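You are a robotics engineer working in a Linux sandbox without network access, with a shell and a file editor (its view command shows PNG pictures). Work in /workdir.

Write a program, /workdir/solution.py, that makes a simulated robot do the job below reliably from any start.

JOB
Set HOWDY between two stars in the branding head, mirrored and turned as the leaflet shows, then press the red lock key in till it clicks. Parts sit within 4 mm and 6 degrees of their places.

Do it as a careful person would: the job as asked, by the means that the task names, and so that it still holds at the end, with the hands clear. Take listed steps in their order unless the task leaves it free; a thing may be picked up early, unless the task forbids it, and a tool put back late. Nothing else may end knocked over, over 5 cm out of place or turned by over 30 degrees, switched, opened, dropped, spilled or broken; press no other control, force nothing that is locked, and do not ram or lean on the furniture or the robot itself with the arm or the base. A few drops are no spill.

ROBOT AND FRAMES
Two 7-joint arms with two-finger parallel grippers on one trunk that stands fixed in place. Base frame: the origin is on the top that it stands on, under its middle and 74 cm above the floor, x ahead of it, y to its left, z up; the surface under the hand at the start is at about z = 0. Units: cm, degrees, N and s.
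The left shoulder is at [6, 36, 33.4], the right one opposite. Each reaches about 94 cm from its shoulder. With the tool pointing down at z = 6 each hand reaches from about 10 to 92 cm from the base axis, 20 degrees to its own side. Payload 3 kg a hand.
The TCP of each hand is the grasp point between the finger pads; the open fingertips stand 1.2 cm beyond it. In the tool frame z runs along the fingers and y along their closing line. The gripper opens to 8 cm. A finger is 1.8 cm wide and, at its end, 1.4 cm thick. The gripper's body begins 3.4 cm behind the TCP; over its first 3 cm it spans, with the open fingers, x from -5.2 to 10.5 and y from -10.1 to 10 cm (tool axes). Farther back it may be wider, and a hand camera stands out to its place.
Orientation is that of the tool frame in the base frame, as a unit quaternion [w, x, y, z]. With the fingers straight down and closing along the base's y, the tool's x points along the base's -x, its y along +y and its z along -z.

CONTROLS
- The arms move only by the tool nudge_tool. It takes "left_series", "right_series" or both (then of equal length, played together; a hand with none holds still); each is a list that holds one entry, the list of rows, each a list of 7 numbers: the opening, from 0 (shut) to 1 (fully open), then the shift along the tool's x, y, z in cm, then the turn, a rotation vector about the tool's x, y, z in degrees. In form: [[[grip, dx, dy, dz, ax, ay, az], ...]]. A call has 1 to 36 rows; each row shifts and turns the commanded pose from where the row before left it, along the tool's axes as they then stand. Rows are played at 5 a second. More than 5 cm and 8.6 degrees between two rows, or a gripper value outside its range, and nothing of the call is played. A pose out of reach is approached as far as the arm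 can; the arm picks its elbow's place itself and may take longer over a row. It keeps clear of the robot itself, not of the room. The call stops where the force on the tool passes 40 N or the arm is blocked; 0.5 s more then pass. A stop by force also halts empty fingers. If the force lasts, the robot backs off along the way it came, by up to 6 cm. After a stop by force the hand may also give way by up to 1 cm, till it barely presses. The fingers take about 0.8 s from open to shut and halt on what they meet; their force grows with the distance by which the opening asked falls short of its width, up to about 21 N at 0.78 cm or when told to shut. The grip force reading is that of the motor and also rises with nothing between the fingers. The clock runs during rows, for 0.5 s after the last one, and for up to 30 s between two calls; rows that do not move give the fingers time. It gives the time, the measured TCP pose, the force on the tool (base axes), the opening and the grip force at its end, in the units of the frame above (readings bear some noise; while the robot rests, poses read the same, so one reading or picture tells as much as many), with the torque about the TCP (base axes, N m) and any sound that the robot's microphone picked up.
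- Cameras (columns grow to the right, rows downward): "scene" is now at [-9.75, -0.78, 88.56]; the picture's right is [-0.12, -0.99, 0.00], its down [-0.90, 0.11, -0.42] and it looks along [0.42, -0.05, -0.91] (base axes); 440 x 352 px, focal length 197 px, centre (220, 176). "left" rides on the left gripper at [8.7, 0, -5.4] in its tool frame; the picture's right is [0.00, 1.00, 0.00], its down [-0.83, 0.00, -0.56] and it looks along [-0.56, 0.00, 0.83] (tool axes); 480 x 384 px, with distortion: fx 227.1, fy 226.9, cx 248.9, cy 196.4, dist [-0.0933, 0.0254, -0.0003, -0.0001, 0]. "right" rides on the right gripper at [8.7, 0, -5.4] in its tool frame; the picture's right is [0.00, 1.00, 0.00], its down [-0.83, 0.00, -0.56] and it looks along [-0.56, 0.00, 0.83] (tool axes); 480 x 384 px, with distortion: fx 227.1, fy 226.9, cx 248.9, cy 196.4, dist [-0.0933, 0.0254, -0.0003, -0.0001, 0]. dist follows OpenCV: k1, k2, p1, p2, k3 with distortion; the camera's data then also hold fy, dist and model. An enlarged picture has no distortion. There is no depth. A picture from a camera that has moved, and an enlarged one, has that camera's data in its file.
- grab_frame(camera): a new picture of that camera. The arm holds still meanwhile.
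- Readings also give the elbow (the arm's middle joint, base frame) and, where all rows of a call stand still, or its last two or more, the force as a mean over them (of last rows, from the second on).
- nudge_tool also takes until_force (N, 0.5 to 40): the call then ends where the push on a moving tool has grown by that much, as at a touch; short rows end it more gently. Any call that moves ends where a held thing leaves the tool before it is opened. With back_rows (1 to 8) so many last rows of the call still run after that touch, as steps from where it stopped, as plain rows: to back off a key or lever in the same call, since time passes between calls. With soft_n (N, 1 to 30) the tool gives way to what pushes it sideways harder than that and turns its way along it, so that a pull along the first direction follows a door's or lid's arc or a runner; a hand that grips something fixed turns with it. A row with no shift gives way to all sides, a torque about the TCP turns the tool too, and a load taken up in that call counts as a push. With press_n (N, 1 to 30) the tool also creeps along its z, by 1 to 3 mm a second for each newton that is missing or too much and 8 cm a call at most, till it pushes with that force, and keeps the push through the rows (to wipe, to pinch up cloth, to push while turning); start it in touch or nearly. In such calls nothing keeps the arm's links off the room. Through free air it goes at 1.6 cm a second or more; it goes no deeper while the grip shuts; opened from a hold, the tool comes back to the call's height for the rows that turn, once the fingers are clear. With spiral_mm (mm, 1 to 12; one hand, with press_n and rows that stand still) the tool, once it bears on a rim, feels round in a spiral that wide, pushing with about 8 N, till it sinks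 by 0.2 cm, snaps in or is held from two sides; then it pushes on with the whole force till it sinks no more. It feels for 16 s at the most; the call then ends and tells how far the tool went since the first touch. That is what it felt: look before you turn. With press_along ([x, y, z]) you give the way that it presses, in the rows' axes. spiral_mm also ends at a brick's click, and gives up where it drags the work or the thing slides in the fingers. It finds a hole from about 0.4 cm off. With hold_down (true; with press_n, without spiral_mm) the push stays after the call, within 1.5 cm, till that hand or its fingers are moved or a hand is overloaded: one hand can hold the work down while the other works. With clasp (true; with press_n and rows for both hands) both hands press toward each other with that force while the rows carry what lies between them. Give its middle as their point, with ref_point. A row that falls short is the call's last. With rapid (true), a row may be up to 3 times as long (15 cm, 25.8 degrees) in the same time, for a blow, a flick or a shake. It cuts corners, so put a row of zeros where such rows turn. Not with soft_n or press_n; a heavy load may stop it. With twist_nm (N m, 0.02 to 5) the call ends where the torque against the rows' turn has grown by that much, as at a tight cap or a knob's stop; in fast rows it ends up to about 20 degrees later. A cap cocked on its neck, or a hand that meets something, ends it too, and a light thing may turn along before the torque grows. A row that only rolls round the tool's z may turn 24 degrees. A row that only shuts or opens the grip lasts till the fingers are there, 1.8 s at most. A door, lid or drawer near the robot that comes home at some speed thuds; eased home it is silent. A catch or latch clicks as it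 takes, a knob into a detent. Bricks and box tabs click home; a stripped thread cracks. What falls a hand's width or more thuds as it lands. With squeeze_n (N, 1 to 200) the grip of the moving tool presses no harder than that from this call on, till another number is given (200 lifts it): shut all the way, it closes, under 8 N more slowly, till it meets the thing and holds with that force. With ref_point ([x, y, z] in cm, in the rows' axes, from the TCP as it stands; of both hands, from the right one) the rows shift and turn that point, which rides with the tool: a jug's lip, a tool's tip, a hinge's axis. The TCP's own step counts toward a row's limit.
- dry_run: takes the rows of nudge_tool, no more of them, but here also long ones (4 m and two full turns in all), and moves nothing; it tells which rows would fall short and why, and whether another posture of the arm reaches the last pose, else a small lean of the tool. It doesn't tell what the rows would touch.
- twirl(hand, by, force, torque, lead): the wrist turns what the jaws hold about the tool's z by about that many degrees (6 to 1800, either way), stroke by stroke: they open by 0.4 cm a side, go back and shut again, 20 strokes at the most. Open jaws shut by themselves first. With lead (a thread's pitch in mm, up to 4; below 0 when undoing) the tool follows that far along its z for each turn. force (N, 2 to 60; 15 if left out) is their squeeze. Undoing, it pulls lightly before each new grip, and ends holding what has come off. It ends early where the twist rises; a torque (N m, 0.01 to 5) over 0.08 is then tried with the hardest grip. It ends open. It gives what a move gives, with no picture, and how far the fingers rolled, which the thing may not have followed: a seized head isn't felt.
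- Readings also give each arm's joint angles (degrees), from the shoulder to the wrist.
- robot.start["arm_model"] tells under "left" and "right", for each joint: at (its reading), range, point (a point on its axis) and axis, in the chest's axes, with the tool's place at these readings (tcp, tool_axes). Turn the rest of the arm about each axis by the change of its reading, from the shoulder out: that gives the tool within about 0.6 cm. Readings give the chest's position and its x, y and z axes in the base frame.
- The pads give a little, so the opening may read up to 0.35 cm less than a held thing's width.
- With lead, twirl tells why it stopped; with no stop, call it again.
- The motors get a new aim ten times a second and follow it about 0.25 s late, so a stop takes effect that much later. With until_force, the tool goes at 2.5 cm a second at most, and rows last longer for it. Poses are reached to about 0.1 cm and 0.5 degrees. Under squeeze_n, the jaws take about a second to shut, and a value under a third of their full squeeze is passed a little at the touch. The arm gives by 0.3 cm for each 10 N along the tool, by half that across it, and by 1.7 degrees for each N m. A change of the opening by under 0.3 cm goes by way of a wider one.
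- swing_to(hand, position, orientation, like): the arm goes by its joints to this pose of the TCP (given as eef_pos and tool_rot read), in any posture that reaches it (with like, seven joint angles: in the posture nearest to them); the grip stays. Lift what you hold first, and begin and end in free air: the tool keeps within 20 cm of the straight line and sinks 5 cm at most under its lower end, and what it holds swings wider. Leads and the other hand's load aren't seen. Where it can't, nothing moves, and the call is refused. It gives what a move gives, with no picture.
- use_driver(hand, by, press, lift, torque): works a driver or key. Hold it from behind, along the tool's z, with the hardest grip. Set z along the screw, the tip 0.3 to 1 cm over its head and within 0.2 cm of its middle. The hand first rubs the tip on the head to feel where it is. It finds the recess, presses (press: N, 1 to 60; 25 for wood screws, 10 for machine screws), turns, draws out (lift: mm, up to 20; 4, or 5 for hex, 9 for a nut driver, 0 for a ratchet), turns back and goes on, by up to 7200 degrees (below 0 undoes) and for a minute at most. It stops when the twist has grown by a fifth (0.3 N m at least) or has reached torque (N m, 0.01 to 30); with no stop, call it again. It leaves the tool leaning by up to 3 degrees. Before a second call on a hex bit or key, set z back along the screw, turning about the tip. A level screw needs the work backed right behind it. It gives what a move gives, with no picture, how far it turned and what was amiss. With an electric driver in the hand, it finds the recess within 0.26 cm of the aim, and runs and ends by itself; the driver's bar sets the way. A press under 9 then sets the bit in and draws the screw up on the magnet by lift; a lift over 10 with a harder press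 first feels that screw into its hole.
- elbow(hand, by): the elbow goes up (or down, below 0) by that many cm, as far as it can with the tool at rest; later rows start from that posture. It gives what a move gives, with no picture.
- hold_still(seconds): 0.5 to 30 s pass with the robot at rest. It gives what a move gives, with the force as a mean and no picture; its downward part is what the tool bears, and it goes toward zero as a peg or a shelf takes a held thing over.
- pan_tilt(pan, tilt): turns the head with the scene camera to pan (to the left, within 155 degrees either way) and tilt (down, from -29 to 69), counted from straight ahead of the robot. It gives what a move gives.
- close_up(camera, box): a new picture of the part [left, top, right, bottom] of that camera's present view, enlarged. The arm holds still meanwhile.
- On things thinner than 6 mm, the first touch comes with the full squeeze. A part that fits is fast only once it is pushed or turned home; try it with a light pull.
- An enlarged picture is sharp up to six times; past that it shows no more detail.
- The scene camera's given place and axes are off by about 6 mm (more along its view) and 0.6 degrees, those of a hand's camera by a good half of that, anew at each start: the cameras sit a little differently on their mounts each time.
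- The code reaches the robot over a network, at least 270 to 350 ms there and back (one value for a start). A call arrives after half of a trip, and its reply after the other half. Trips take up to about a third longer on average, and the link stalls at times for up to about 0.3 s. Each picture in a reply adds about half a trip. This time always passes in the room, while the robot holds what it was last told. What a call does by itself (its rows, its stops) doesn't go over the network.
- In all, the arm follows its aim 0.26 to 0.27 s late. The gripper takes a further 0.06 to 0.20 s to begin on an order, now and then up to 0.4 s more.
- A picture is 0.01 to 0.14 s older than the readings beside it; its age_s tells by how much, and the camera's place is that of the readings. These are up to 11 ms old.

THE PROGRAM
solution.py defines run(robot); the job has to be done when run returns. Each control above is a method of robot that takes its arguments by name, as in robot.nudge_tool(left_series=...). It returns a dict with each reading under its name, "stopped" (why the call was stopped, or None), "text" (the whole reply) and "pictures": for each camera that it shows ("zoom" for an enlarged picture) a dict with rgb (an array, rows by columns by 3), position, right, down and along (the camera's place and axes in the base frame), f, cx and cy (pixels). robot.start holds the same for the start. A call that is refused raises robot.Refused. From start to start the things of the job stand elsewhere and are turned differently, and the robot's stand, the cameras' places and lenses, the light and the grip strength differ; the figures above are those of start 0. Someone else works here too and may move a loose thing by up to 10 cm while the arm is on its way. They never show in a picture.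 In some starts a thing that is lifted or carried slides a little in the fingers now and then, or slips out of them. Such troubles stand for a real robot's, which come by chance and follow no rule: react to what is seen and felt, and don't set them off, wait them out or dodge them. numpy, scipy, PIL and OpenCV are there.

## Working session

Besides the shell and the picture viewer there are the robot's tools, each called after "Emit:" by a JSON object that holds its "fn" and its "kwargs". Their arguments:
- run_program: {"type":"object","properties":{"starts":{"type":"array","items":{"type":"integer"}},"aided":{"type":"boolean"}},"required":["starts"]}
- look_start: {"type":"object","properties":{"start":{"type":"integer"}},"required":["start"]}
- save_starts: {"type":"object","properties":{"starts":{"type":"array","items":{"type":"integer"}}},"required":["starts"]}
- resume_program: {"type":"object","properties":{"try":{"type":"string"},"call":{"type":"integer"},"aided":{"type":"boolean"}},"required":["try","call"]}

Start 0 reads:
time: 0.0
left_eef_pos: [62.79, 11.47, 26.37]
left_tool_rot: [0.0, 0.0, 1.0, 0.0]
left_wrist_force: [1.3, -0.1, -0.2]
left_wrist_torque: [0.01, 0.0, 0.0]
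left_gripper_width: 8.02
left_grasp_force: 0.0
left_joint angles: [18.4, 15.9, 5.4, 107.9, -1.8, 56.3, 24.5]
left_elbow: [21.33, 30.02, 61.67]
right_eef_pos: [48.05, -28.26, 33.34]
right_tool_rot: [0.0, 0.0, 1.0, 0.0]
right_wrist_force: [-0.6, 0.1, 0.7]
right_wrist_torque: [-0.01, 0.02, -0.02]
right_gripper_width: 7.98
right_grasp_force: 0.0
right_joint angles: [5.5, -20.8, 4.6, 140.4, 1.9, 60.4, 8.9]
right_elbow: [2.33, -35.68, 66.01]
chest position: [0.0, -0.0, 33.39]
chest axes: [[1.0, 0.0, 0.0], [0.0, 1.0, 0.0], [0.0, 0.0, 1.0]]
head pan, tilt: [-7.1, 65.1]
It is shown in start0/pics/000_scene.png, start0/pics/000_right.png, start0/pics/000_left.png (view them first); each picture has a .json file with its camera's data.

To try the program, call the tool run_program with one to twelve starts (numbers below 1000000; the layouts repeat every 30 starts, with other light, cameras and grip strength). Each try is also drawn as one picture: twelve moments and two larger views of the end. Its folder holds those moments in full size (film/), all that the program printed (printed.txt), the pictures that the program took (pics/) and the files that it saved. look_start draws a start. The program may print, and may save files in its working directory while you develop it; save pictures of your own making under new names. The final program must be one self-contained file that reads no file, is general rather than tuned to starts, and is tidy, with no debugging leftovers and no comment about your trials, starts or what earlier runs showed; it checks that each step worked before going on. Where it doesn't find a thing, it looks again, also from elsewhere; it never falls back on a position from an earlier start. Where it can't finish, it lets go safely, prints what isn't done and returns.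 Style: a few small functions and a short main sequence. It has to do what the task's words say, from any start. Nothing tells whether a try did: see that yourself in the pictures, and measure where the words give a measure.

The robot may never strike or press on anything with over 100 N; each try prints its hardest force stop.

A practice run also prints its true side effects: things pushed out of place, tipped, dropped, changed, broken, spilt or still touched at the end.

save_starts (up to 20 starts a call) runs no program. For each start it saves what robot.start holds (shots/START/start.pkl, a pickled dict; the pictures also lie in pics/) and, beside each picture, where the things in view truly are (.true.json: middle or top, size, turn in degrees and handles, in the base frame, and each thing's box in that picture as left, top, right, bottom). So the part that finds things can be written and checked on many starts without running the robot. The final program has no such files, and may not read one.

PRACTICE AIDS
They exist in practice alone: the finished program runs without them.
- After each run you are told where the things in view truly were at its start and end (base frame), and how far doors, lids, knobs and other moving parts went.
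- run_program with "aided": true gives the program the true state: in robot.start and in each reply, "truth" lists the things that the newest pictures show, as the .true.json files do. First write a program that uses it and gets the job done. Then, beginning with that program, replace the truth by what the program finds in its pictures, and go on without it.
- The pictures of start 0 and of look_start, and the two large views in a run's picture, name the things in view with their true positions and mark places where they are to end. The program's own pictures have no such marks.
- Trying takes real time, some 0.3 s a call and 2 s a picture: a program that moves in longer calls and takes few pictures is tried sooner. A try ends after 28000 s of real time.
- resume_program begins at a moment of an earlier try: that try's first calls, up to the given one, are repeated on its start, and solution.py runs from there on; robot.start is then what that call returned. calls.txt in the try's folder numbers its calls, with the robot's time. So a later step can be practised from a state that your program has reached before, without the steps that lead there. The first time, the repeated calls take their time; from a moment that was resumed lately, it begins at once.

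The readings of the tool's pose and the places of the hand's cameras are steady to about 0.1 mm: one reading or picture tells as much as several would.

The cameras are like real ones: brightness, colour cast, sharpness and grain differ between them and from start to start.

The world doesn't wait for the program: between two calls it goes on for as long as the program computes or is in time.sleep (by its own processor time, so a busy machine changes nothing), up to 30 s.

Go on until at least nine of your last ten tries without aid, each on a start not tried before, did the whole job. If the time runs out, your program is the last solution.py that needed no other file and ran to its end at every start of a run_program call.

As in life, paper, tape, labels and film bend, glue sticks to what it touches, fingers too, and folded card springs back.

```bash
cd /workdir; ls -laR . | head -50; cat start0/pics/*.json; nproc; free -g
```

```text
.:
total 16
drwxr-xr-x  4 agent agent 4096 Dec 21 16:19 .
drwxr-xr-x 22 root  root  4096 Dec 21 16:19 ..
drwxr-xr-x  2 agent agent 4096 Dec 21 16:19 pics
drwxr-xr-x  3 agent agent 4096 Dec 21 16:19 start0

./pics:
total 8
drwxr-xr-x 2 agent agent 4096 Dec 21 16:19 .
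drwxr-xr-x 4 agent agent 4096 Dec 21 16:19 ..

./start0:
total 12
drwxr-xr-x 3 agent agent 4096 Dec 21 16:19 .
drwxr-xr-x 4 agent agent 4096 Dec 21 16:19 ..
drwxr-xr-x 2 agent agent 4096 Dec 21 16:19 pics

./start0/pics:
total 724
drwxr-xr-x 2 agent agent   4096 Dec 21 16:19 .
drwxr-xr-x 3 agent agent   4096 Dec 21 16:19 ..
-rw-r--r-- 1 agent agent    272 Jan  1  1970 000_left.json
-rw-r--r-- 1 agent agent 232949 Jan  1  1970 000_left.png
-rw-r--r-- 1 agent agent    273 Jan  1  1970 000_right.json
-rw-r--r-- 1 agent agent 251673 Jan  1  1970 000_right.png
-rw-r--r-- 1 agent agent    195 Jan  1  1970 000_scene.json
-rw-r--r-- 1 agent agent 230586 Jan  1  1970 000_scene.png
{"position": [54.16, 11.32, 31.69], "right": [-0.0011, 1.0, 0.0005], "down": [0.8276, 0.0006, 0.5614], "along": [0.5614, 0.0011, -0.8276], "f": 227.1, "cx": 248.9, "cy": 196.4, "fy": 226.9, "dist": [-0.0933, 0.0254, -0.0003, -0.0001, 0], "model": "radial", "age_s": 0.108}{"position": [39.43, -28.27, 38.62], "right": [-0.0015, 1.0, 0.0006], "down": [0.8276, 0.0009, 0.5612], "along": [0.5612, 0.0012, -0.8276], "f": 227.1, "cx": 248.9, "cy": 196.4, "fy": 226.9, "dist": [-0.0933, 0.0254, -0.0003, -0.0001, 0], "model": "radial", "age_s": 0.135}{"position": [-9.75, -0.78, 88.56], "right": [-0.1236, -0.9923, 0.0], "down": [-0.9001, 0.1121, -0.421], "along": [0.4178, -0.0521, -0.9071], "f": 196.9, "cx": 220.0, "cy": 176.0, "age_s": 0.121}2
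               total        used        free      shared  buff/cache   available
Mem:               3           0           3           0           0           3
Swap:              0           0           0
```

View /workdir/start0/pics/000_scene.png

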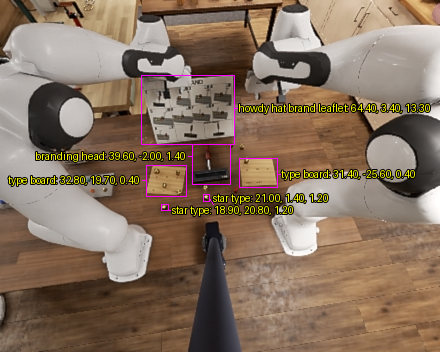

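View /workdir/start0/pics/000_right.png

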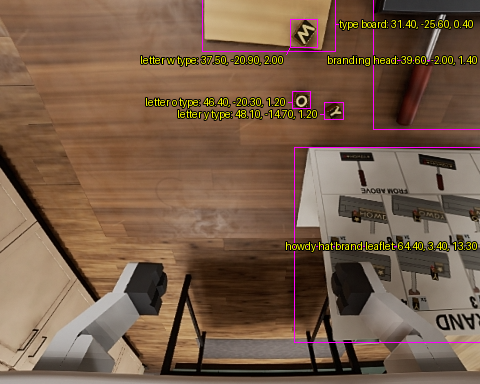

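View /workdir/start0/pics/000_left.png

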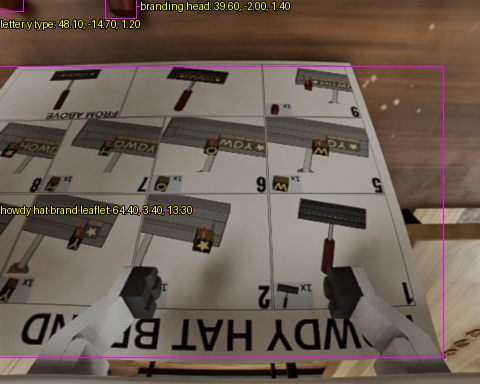

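Emit:
{"fn": "save_starts", "kwargs": {"starts": [0,1,2,3,4,5,6,7,8,9,10,11,12,13,14,15,16,17,18,19]}}

```text
shots/0: start.pkl, pics/000_scene.true.json, pics/000_right.true.json, pics/000_left.true.json
shots/1: start.pkl, pics/000_scene.true.json, pics/000_right.true.json, pics/000_left.true.json
shots/2: start.pkl, pics/000_scene.true.json, pics/000_right.true.json, pics/000_left.true.json
shots/3: start.pkl, pics/000_scene.true.json, pics/000_right.true.json, pics/000_left.true.json
shots/4: start.pkl, pics/000_scene.true.json, pics/000_right.true.json, pics/000_left.true.json
shots/5: start.pkl, pics/000_scene.true.json, pics/000_right.true.json, pics/000_left.true.json
shots/6: start.pkl, pics/000_scene.true.json, pics/000_right.true.json, pics/000_left.true.json
shots/7: start.pkl, pics/000_scene.true.json, pics/000_right.true.json, pics/000_left.true.json
shots/8: start.pkl, pics/000_scene.true.json, pics/000_right.true.json, pics/000_left.true.json
shots/9: start.pkl, pics/000_scene.true.json, pics/000_right.true.json, pics/000_left.true.json
shots/10: start.pkl, pics/000_scene.true.json, pics/000_right.true.json, pics/000_left.true.json
shots/11: start.pkl, pics/000_scene.true.json, pics/000_right.true.json, pics/000_left.true.json
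shots/12: start.pkl, pics/000_scene.true.json, pics/000_right.true.json, pics/000_left.true.json
shots/13: start.pkl, pics/000_scene.true.json, pics/000_right.true.json, pics/000_left.true.json
shots/14: start.pkl, pics/000_scene.true.json, pics/000_right.true.json, pics/000_left.true.json
shots/15: start.pkl, pics/000_scene.true.json, pics/000_right.true.json, pics/000_left.true.json
shots/16: start.pkl, pics/000_scene.true.json, pics/000_right.true.json, pics/000_left.true.json
shots/17: start.pkl, pics/000_scene.true.json, pics/000_right.true.json, pics/000_left.true.json
shots/18: start.pkl, pics/000_scene.true.json, pics/000_right.true.json, pics/000_left.true.json
shots/19: start.pkl, pics/000_scene.true.json, pics/000_right.true.json, pics/000_left.true.json
```

Emit:
{"fn": "look_start", "kwargs": {"start": 1}}

```text
time: 0.0
left_eef_pos: [55.7, 5.59, 31.96]
left_tool_rot: [0.0, 0.0, 1.0, 0.0]
left_wrist_force: [-0.6, -0.1, -0.4]
left_wrist_torque: [0.03, 0.0, -0.01]
left_gripper_width: 8.01
left_grasp_force: 0.1
left_joint angles: [27.4, 6.6, 4.2, 112.1, -0.5, 61.3, 31.8]
left_elbow: [16.17, 30.0, 63.96]
right_eef_pos: [43.88, -37.41, 34.75]
right_tool_rot: [-0.001, -0.001, 1.0, -0.002]
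right_wrist_force: [-0.5, -0.4, 0.8]
right_wrist_torque: [0.0, 0.03, 0.01]
right_gripper_width: 8.01
right_grasp_force: 0.1
right_joint angles: [-1.2, -30.6, -0.8, 146.5, -0.6, 64.2, -1.7]
right_elbow: [-3.03, -36.31, 64.89]
chest position: [0.01, -0.01, 33.4]
chest axes: [[1.0, 0.0, 0.0], [0.0, 1.0, 0.0], [0.0, 0.0, 1.0]]
pictures: runs/002_start1/pics/000_scene.png, runs/002_start1/pics/000_right.png, runs/002_start1/pics/000_left.png
```

```bash
cd /workdir; ls -R shots/0 runs; for f in shots/0/pics/*.true.json; do echo $f; cat $f; echo; done; python3 -c "
import pickle
d=pickle.load(open('shots/0/start.pkl','rb'))
for k,v in d.items():
    if k=='pictures':
        for c,p in v.items(): print(c,{a:(b if a!='rgb' else b.shape) for a,b in p.items()})
    else: print(k,repr(v))
"; python3 -c "import cv2,scipy,numpy,sys;print(cv2.__version__,scipy.__version__,numpy.__version__,sys.version)"; pip list 2>/dev/null; fc-list | head -30
```

```text
runs:
002_start1

runs/002_start1:
pics

runs/002_start1/pics:
000_left.json
000_left.png
000_right.json
000_right.png
000_scene.json
000_scene.png

shots/0:
pics
start.pkl

shots/0/pics:
000_left.json
000_left.png
000_left.true.json
000_right.json
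000_right.png
000_right.true.json
000_scene.json
000_scene.png
000_scene.true.json
shots/0/pics/000_left.true.json
{"time_s": 0.0, "things": [{"name": "branding head", "centre": [39.6, -2.0, 1.4], "size": [18.0, 20.8, 2.7], "yaw": -90.0, "tilt": 0, "foot_top_z": [0.0, 2.7], "box": [105, -6, 136, 18]}, {"name": "star type", "centre": [21.0, 1.4, 1.2], "size": [2.2, 2.0, 2.3], "yaw": -24.0, "tilt": 0, "foot_top_z": [0.0, 2.3]}, {"name": "letter y type", "centre": [48.1, -14.7, 1.2], "size": [1.4, 2.0, 2.3], "yaw": 34.0, "tilt": 0, "foot_top_z": [0.0, 2.3], "box": [-3, -5, 23, 11]}, {"name": "letter w type", "centre": [37.5, -20.9, 2.0], "size": [2.4, 2.0, 2.3], "yaw": -34.0, "tilt": 0, "foot_top_z": [0.8, 3.1]}, {"name": "letter o type", "centre": [46.4, -20.3, 1.2], "size": [1.9, 2.0, 2.3], "yaw": 174.0, "tilt": 0, "foot_top_z": [0.0, 2.3]}, {"name": "star type", "centre": [18.9, 20.8, 1.2], "size": [2.2, 2.0, 2.3], "yaw": -105.0, "tilt": 0, "foot_top_z": [0.0, 2.3]}, {"name": "howdy hat brand leaflet", "centre": [64.4, 3.4, 13.3], "size": [42.0, 19.3, 26.5], "yaw": -90.0, "tilt": 0, "foot_top_z": [0.0, 26.5], "box": [-1, 66, 443, 357]}, {"name": "type board", "centre": [31.4, -25.6, 0.4], "size": [17.0, 15.0, 0.8], "yaw": -95.0, "tilt": 0, "foot_top_z": [0.0, 0.8]}, {"name": "type board", "centre": [32.8, 19.7, 0.4], "size": [17.0, 15.0, 0.8], "yaw": -102.0, "tilt": 0, "foot_top_z": [0.0, 0.8]}]}
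shots/0/pics/000_right.true.json
{"time_s": 0.0, "things": [{"name": "branding head", "centre": [39.6, -2.0, 1.4], "size": [18.0, 20.8, 2.7], "yaw": -90.0, "tilt": 0, "foot_top_z": [0.0, 2.7], "box": [373, -5, 501, 129]}, {"name": "star type", "centre": [21.0, 1.4, 1.2], "size": [2.2, 2.0, 2.3], "yaw": -24.0, "tilt": 0, "foot_top_z": [0.0, 2.3]}, {"name": "letter y type", "centre": [48.1, -14.7, 1.2], "size": [1.4, 2.0, 2.3], "yaw": 34.0, "tilt": 0, "foot_top_z": [0.0, 2.3], "box": [324, 102, 343, 119]}, {"name": "letter w type", "centre": [37.5, -20.9, 2.0], "size": [2.4, 2.0, 2.3], "yaw": -34.0, "tilt": 0, "foot_top_z": [0.8, 3.1], "box": [290, 19, 317, 47]}, {"name": "letter o type", "centre": [46.4, -20.3, 1.2], "size": [1.9, 2.0, 2.3], "yaw": 174.0, "tilt": 0, "foot_top_z": [0.0, 2.3], "box": [292, 91, 310, 108]}, {"name": "star type", "centre": [18.9, 20.8, 1.2], "size": [2.2, 2.0, 2.3], "yaw": -105.0, "tilt": 0, "foot_top_z": [0.0, 2.3]}, {"name": "howdy hat brand leaflet", "centre": [64.4, 3.4, 13.3], "size": [42.0, 19.3, 26.5], "yaw": -90.0, "tilt": 0, "foot_top_z": [0.0, 26.5], "box": [294, 147, 500, 342]}, {"name": "type board", "centre": [31.4, -25.6, 0.4], "size": [17.0, 15.0, 0.8], "yaw": -95.0, "tilt": 0, "foot_top_z": [0.0, 0.8], "box": [202, -8, 335, 51]}, {"name": "type board", "centre": [32.8, 19.7, 0.4], "size": [17.0, 15.0, 0.8], "yaw": -102.0, "tilt": 0, "foot_top_z": [0.0, 0.8]}]}
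shots/0/pics/000_scene.true.json
{"time_s": 0.0, "things": [{"name": "branding head", "centre": [39.6, -2.0, 1.4], "size": [18.0, 20.8, 2.7], "yaw": -90.0, "tilt": 0, "foot_top_z": [0.0, 2.7], "box": [192, 144, 230, 184]}, {"name": "star type", "centre": [21.0, 1.4, 1.2], "size": [2.2, 2.0, 2.3], "yaw": -24.0, "tilt": 0, "foot_top_z": [0.0, 2.3], "box": [203, 194, 209, 201]}, {"name": "letter y type", "centre": [48.1, -14.7, 1.2], "size": [1.4, 2.0, 2.3], "yaw": 34.0, "tilt": 0, "foot_top_z": [0.0, 2.3]}, {"name": "letter w type", "centre": [37.5, -20.9, 2.0], "size": [2.4, 2.0, 2.3], "yaw": -34.0, "tilt": 0, "foot_top_z": [0.8, 3.1]}, {"name": "letter o type", "centre": [46.4, -20.3, 1.2], "size": [1.9, 2.0, 2.3], "yaw": 174.0, "tilt": 0, "foot_top_z": [0.0, 2.3]}, {"name": "star type", "centre": [18.9, 20.8, 1.2], "size": [2.2, 2.0, 2.3], "yaw": -105.0, "tilt": 0, "foot_top_z": [0.0, 2.3], "box": [161, 204, 168, 210]}, {"name": "howdy hat brand leaflet", "centre": [64.4, 3.4, 13.3], "size": [42.0, 19.3, 26.5], "yaw": -90.0, "tilt": 0, "foot_top_z": [0.0, 26.5], "box": [141, 75, 234, 144]}, {"name": "type board", "centre": [31.4, -25.6, 0.4], "size": [17.0, 15.0, 0.8], "yaw": -95.0, "tilt": 0, "foot_top_z": [0.0, 0.8], "box": [239, 158, 277, 187]}, {"name": "type board", "centre": [32.8, 19.7, 0.4], "size": [17.0, 15.0, 0.8], "yaw": -102.0, "tilt": 0, "foot_top_z": [0.0, 0.8], "box": [146, 165, 186, 196]}]}
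stopped None
text 'time: 0.0\nleft_eef_pos: [62.79, 11.47, 26.37]\nleft_tool_rot: [0.0, 0.0, 1.0, 0.0]\nleft_wrist_force: [1.3, -0.1, -0.2]\nleft_wrist_torque: [0.01, 0.0, 0.0]\nleft_gripper_width: 8.02\nleft_grasp_force: 0.0\nleft_joint angles: [18.4, 15.9, 5.4, 107.9, -1.8, 56.3, 24.5]\nleft_elbow: [21.33, 30.02, 61.67]\nright_eef_pos: [48.05, -28.26, 33.34]\nright_tool_rot: [0.0, 0.0, 1.0, 0.0]\nright_wrist_force: [-0.6, 0.1, 0.7]\nright_wrist_torque: [-0.01, 0.02, -0.02]\nright_gripper_width: 7.98\nright_grasp_force: 0.0\nright_joint angles: [5.5, -20.8, 4.6, 140.4, 1.9, 60.4, 8.9]\nright_elbow: [2.33, -35.68, 66.01]\nchest position: [0.0, -0.0, 33.39]\nchest axes: [[1.0, 0.0, 0.0], [0.0, 1.0, 0.0], [0.0, 0.0, 1.0]]\nhead pan, tilt: [-7.1, 65.1]'
time 0.0
left_eef_pos [62.79, 11.47, 26.37]
left_tool_rot [0.0, 0.0, 1.0, 0.0]
left_wrist_force [1.3, -0.1, -0.2]
left_wrist_torque [0.01, 0.0, 0.0]
left_gripper_width 8.02
left_grasp_force 0.0
left_joint angles [18.4, 15.9, 5.4, 107.9, -1.8, 56.3, 24.5]
left_elbow [21.33, 30.02, 61.67]
right_eef_pos [48.05, -28.26, 33.34]
right_tool_rot [0.0, 0.0, 1.0, 0.0]
right_wrist_force [-0.6, 0.1, 0.7]
right_wrist_torque [-0.01, 0.02, -0.02]
right_gripper_width 7.98
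right_grasp_force 0.0
right_joint angles [5.5, -20.8, 4.6, 140.4, 1.9, 60.4, 8.9]
right_elbow [2.33, -35.68, 66.01]
chest position [0.0, -0.0, 33.39]
chest axes [[1.0, 0.0, 0.0], [0.0, 1.0, 0.0], [0.0, 0.0, 1.0]]
head pan, tilt [-7.1, 65.1]
scene {'position': array([-9.75, -0.78, 88.56]), 'right': array([-0.1236, -0.9923,  0.    ]), 'down': array([-0.9001,  0.1121, -0.421 ]), 'along': array([ 0.4178, -0.0521, -0.9071]), 'f': 196.9, 'cx': 220.0, 'cy': 176.0, 'age_s': 0.121, 'rgb': (352, 440, 3)}
right {'position': array([ 39.43, -28.27,  38.62]), 'right': array([-1.5e-03,  1.0e+00,  6.0e-04]), 'down': array([0.8276, 0.0009, 0.5612]), 'along': array([ 0.5612,  0.0012, -0.8276]), 'f': 227.1, 'cx': 248.9, 'cy': 196.4, 'fy': 226.9, 'dist': array([-0.0933,  0.0254, -0.0003, -0.0001,  0.    ]), 'model': 'radial', 'age_s': 0.135, 'rgb': (384, 480, 3)}
left {'position': array([54.16, 11.32, 31.69]), 'right': array([-1.1e-03,  1.0e+00,  5.0e-04]), 'down': array([8.276e-01, 6.000e-04, 5.614e-01]), 'along': array([ 0.5614,  0.0011, -0.8276]), 'f': 227.1, 'cx': 248.9, 'cy': 196.4, 'fy': 226.9, 'dist': array([-0.0933,  0.0254, -0.0003, -0.0001,  0.    ]), 'model': 'radial', 'age_s': 0.108, 'rgb': (384, 480, 3)}
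arm_model {'left': {'at': [18.4, 15.89, 5.36, 107.93, -1.78, 56.27, 24.53], 'range': [[-164.0, 164.0], [-99.0, 99.0], [-164.0, 164.0], [6.0, 174.0], [-164.0, 164.0], [-33.0, 179.0], [-209.0, 119.0]], 'point': [[6.0, 36.0, 0.0], [6.0, 36.0, 0.0], [14.21, 33.27, 30.4], [21.46, 30.05, 28.15], [54.78, 15.12, 13.68], [54.78, 15.12, 13.68], [62.79, 11.46, 2.98]], 'axis': [[0.0, 0.0, -1.0], [0.3156, 0.9489, 0.0], [-0.2597, 0.0864, -0.9618], [0.3995, 0.9164, -0.0256], [-0.7566, 0.3453, 0.5553], [0.4153, 0.9097, 0.0002], [-0.0001, -0.0002, 1.0]], 'slides': [False, False, False, False, False, False, False], 'tcp': [62.79, 11.47, -7.02], 'tool_axes': [[-1.0, 0.0001, -0.0001], [0.0001, 1.0, 0.0002], [0.0001, 0.0002, -1.0]]}, 'right': {'at': [5.47, -20.81, 4.65, 140.39, 1.89, 60.36, 8.88], 'range': [[-164.0, 164.0], [-99.0, 99.0], [-164.0, 164.0], [6.0, 174.0], [-164.0, 164.0], [-33.0, 179.0], [-209.0, 119.0]], 'point': [[6.0, -36.0, 0.0], [6.0, -36.0, 0.0], [-5.17, -37.07, 29.54], [2.42, -35.67, 32.46], [39.38, -29.62, 20.64], [39.38, -29.62, 20.64], [48.07, -28.26, 9.94]], 'axis': [[0.0, 0.0, 1.0], [-0.0954, 0.9954, 0.0], [-0.3536, -0.0339, 0.9348], [-0.1705, 0.9849, -0.0288], [0.8588, 0.1342, -0.4945], [-0.1544, 0.988, 0.0], [0.0, 0.0, -1.0]], 'slides': [False, False, False, False, False, False, False], 'tcp': [48.07, -28.26, -0.06], 'tool_axes': [[-1.0, -0.0001, 0.0], [-0.0001, 1.0, 0.0], [0.0, 0.0, -1.0]]}}
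4.12.0 1.16.1 2.3.5 3.13.15 (main, Aug  5 2026, 12:25:43) [GCC 15.3.0]bash: fc-list: command not found
```

Emit:
{"fn": "save_starts", "kwargs": {"starts": [20,21,22,23,24,25,26,27,28,29]}}

```text
shots/20: start.pkl, pics/000_scene.true.json, pics/000_right.true.json, pics/000_left.true.json
shots/21: start.pkl, pics/000_scene.true.json, pics/000_right.true.json, pics/000_left.true.json
shots/22: start.pkl, pics/000_scene.true.json, pics/000_right.true.json, pics/000_left.true.json
shots/23: start.pkl, pics/000_scene.true.json, pics/000_right.true.json, pics/000_left.true.json
shots/24: start.pkl, pics/000_scene.true.json, pics/000_right.true.json, pics/000_left.true.json
shots/25: start.pkl, pics/000_scene.true.json, pics/000_right.true.json, pics/000_left.true.json
shots/26: start.pkl, pics/000_scene.true.json, pics/000_right.true.json, pics/000_left.true.json
shots/27: start.pkl, pics/000_scene.true.json, pics/000_right.true.json, pics/000_left.true.json
shots/28: start.pkl, pics/000_scene.true.json, pics/000_right.true.json, pics/000_left.true.json
shots/29: start.pkl, pics/000_scene.true.json, pics/000_right.true.json, pics/000_left.true.json
```

```bash
cd /workdir; cat > tools_list.py <<'E'
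import json,glob,pickle
for s in range(30):
    th={}
    for c in ['scene','left','right']:
        for t in json.load(open(f'shots/{s}/pics/000_{c}.true.json'))['things']:
            th[(t['name'],tuple(t['centre']))]=t
    d=pickle.load(open(f'shots/{s}/start.pkl','rb'))
    print(s,d['left_eef_pos'],d['right_eef_pos'],d['head pan, tilt'],d['pictures']['scene']['position'],d['chest position'])
    for k,t in sorted(th.items()): print('   ',t['name'],t['centre'],t['size'],t['yaw'],t['tilt'],t['foot_top_z'], {a:b for a,b in t.items() if a not in('name','centre','size','yaw','tilt','foot_top_z','box')} or '')
E
python3 tools_list.py | head -330
python3 -c "
import pickle,numpy as np,cv2
ims=[pickle.load(open(f'shots/{s}/start.pkl','rb'))['pictures']['scene']['rgb'] for s in range(30)]
for k in range(3):
    a=ims[k*12:k*12+12]
    while len(a)<12:a.append(a[0]*0)
    cv2.imwrite(f'pics/scenes{k}.png',np.vstack([np.hstack(a[i*4:i*4+4]) for i in range(3)])[:,:,::-1])
"
```

```text
0 [62.79, 11.47, 26.37] [48.05, -28.26, 33.34] [-7.1, 65.1] [-9.75 -0.78 88.56] [0.0, -0.0, 33.39]
    branding head [39.6, -2.0, 1.4] [18.0, 20.8, 2.7] -90.0 0 [0.0, 2.7] 
    howdy hat brand leaflet [64.4, 3.4, 13.3] [42.0, 19.3, 26.5] -90.0 0 [0.0, 26.5] 
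    letter o type [46.4, -20.3, 1.2] [1.9, 2.0, 2.3] 174.0 0 [0.0, 2.3] 
    letter w type [37.5, -20.9, 2.0] [2.4, 2.0, 2.3] -34.0 0 [0.8, 3.1] 
    letter y type [48.1, -14.7, 1.2] [1.4, 2.0, 2.3] 34.0 0 [0.0, 2.3] 
    star type [18.9, 20.8, 1.2] [2.2, 2.0, 2.3] -105.0 0 [0.0, 2.3] 
    star type [21.0, 1.4, 1.2] [2.2, 2.0, 2.3] -24.0 0 [0.0, 2.3] 
    type board [31.4, -25.6, 0.4] [17.0, 15.0, 0.8] -95.0 0 [0.0, 0.8] 
    type board [32.8, 19.7, 0.4] [17.0, 15.0, 0.8] -102.0 0 [0.0, 0.8] Traceback (most recent call last):
  File "/workdir/tools_list.py", line 8, in <module>
    print(s,d['left_eef_pos'],d['right_eef_pos'],d['head pan, tilt'],d['pictures']['scene']['position'],d['chest position'])
                                                 ~^^^^^^^^^^^^^^^^^^
KeyError: 'head pan, tilt'
```

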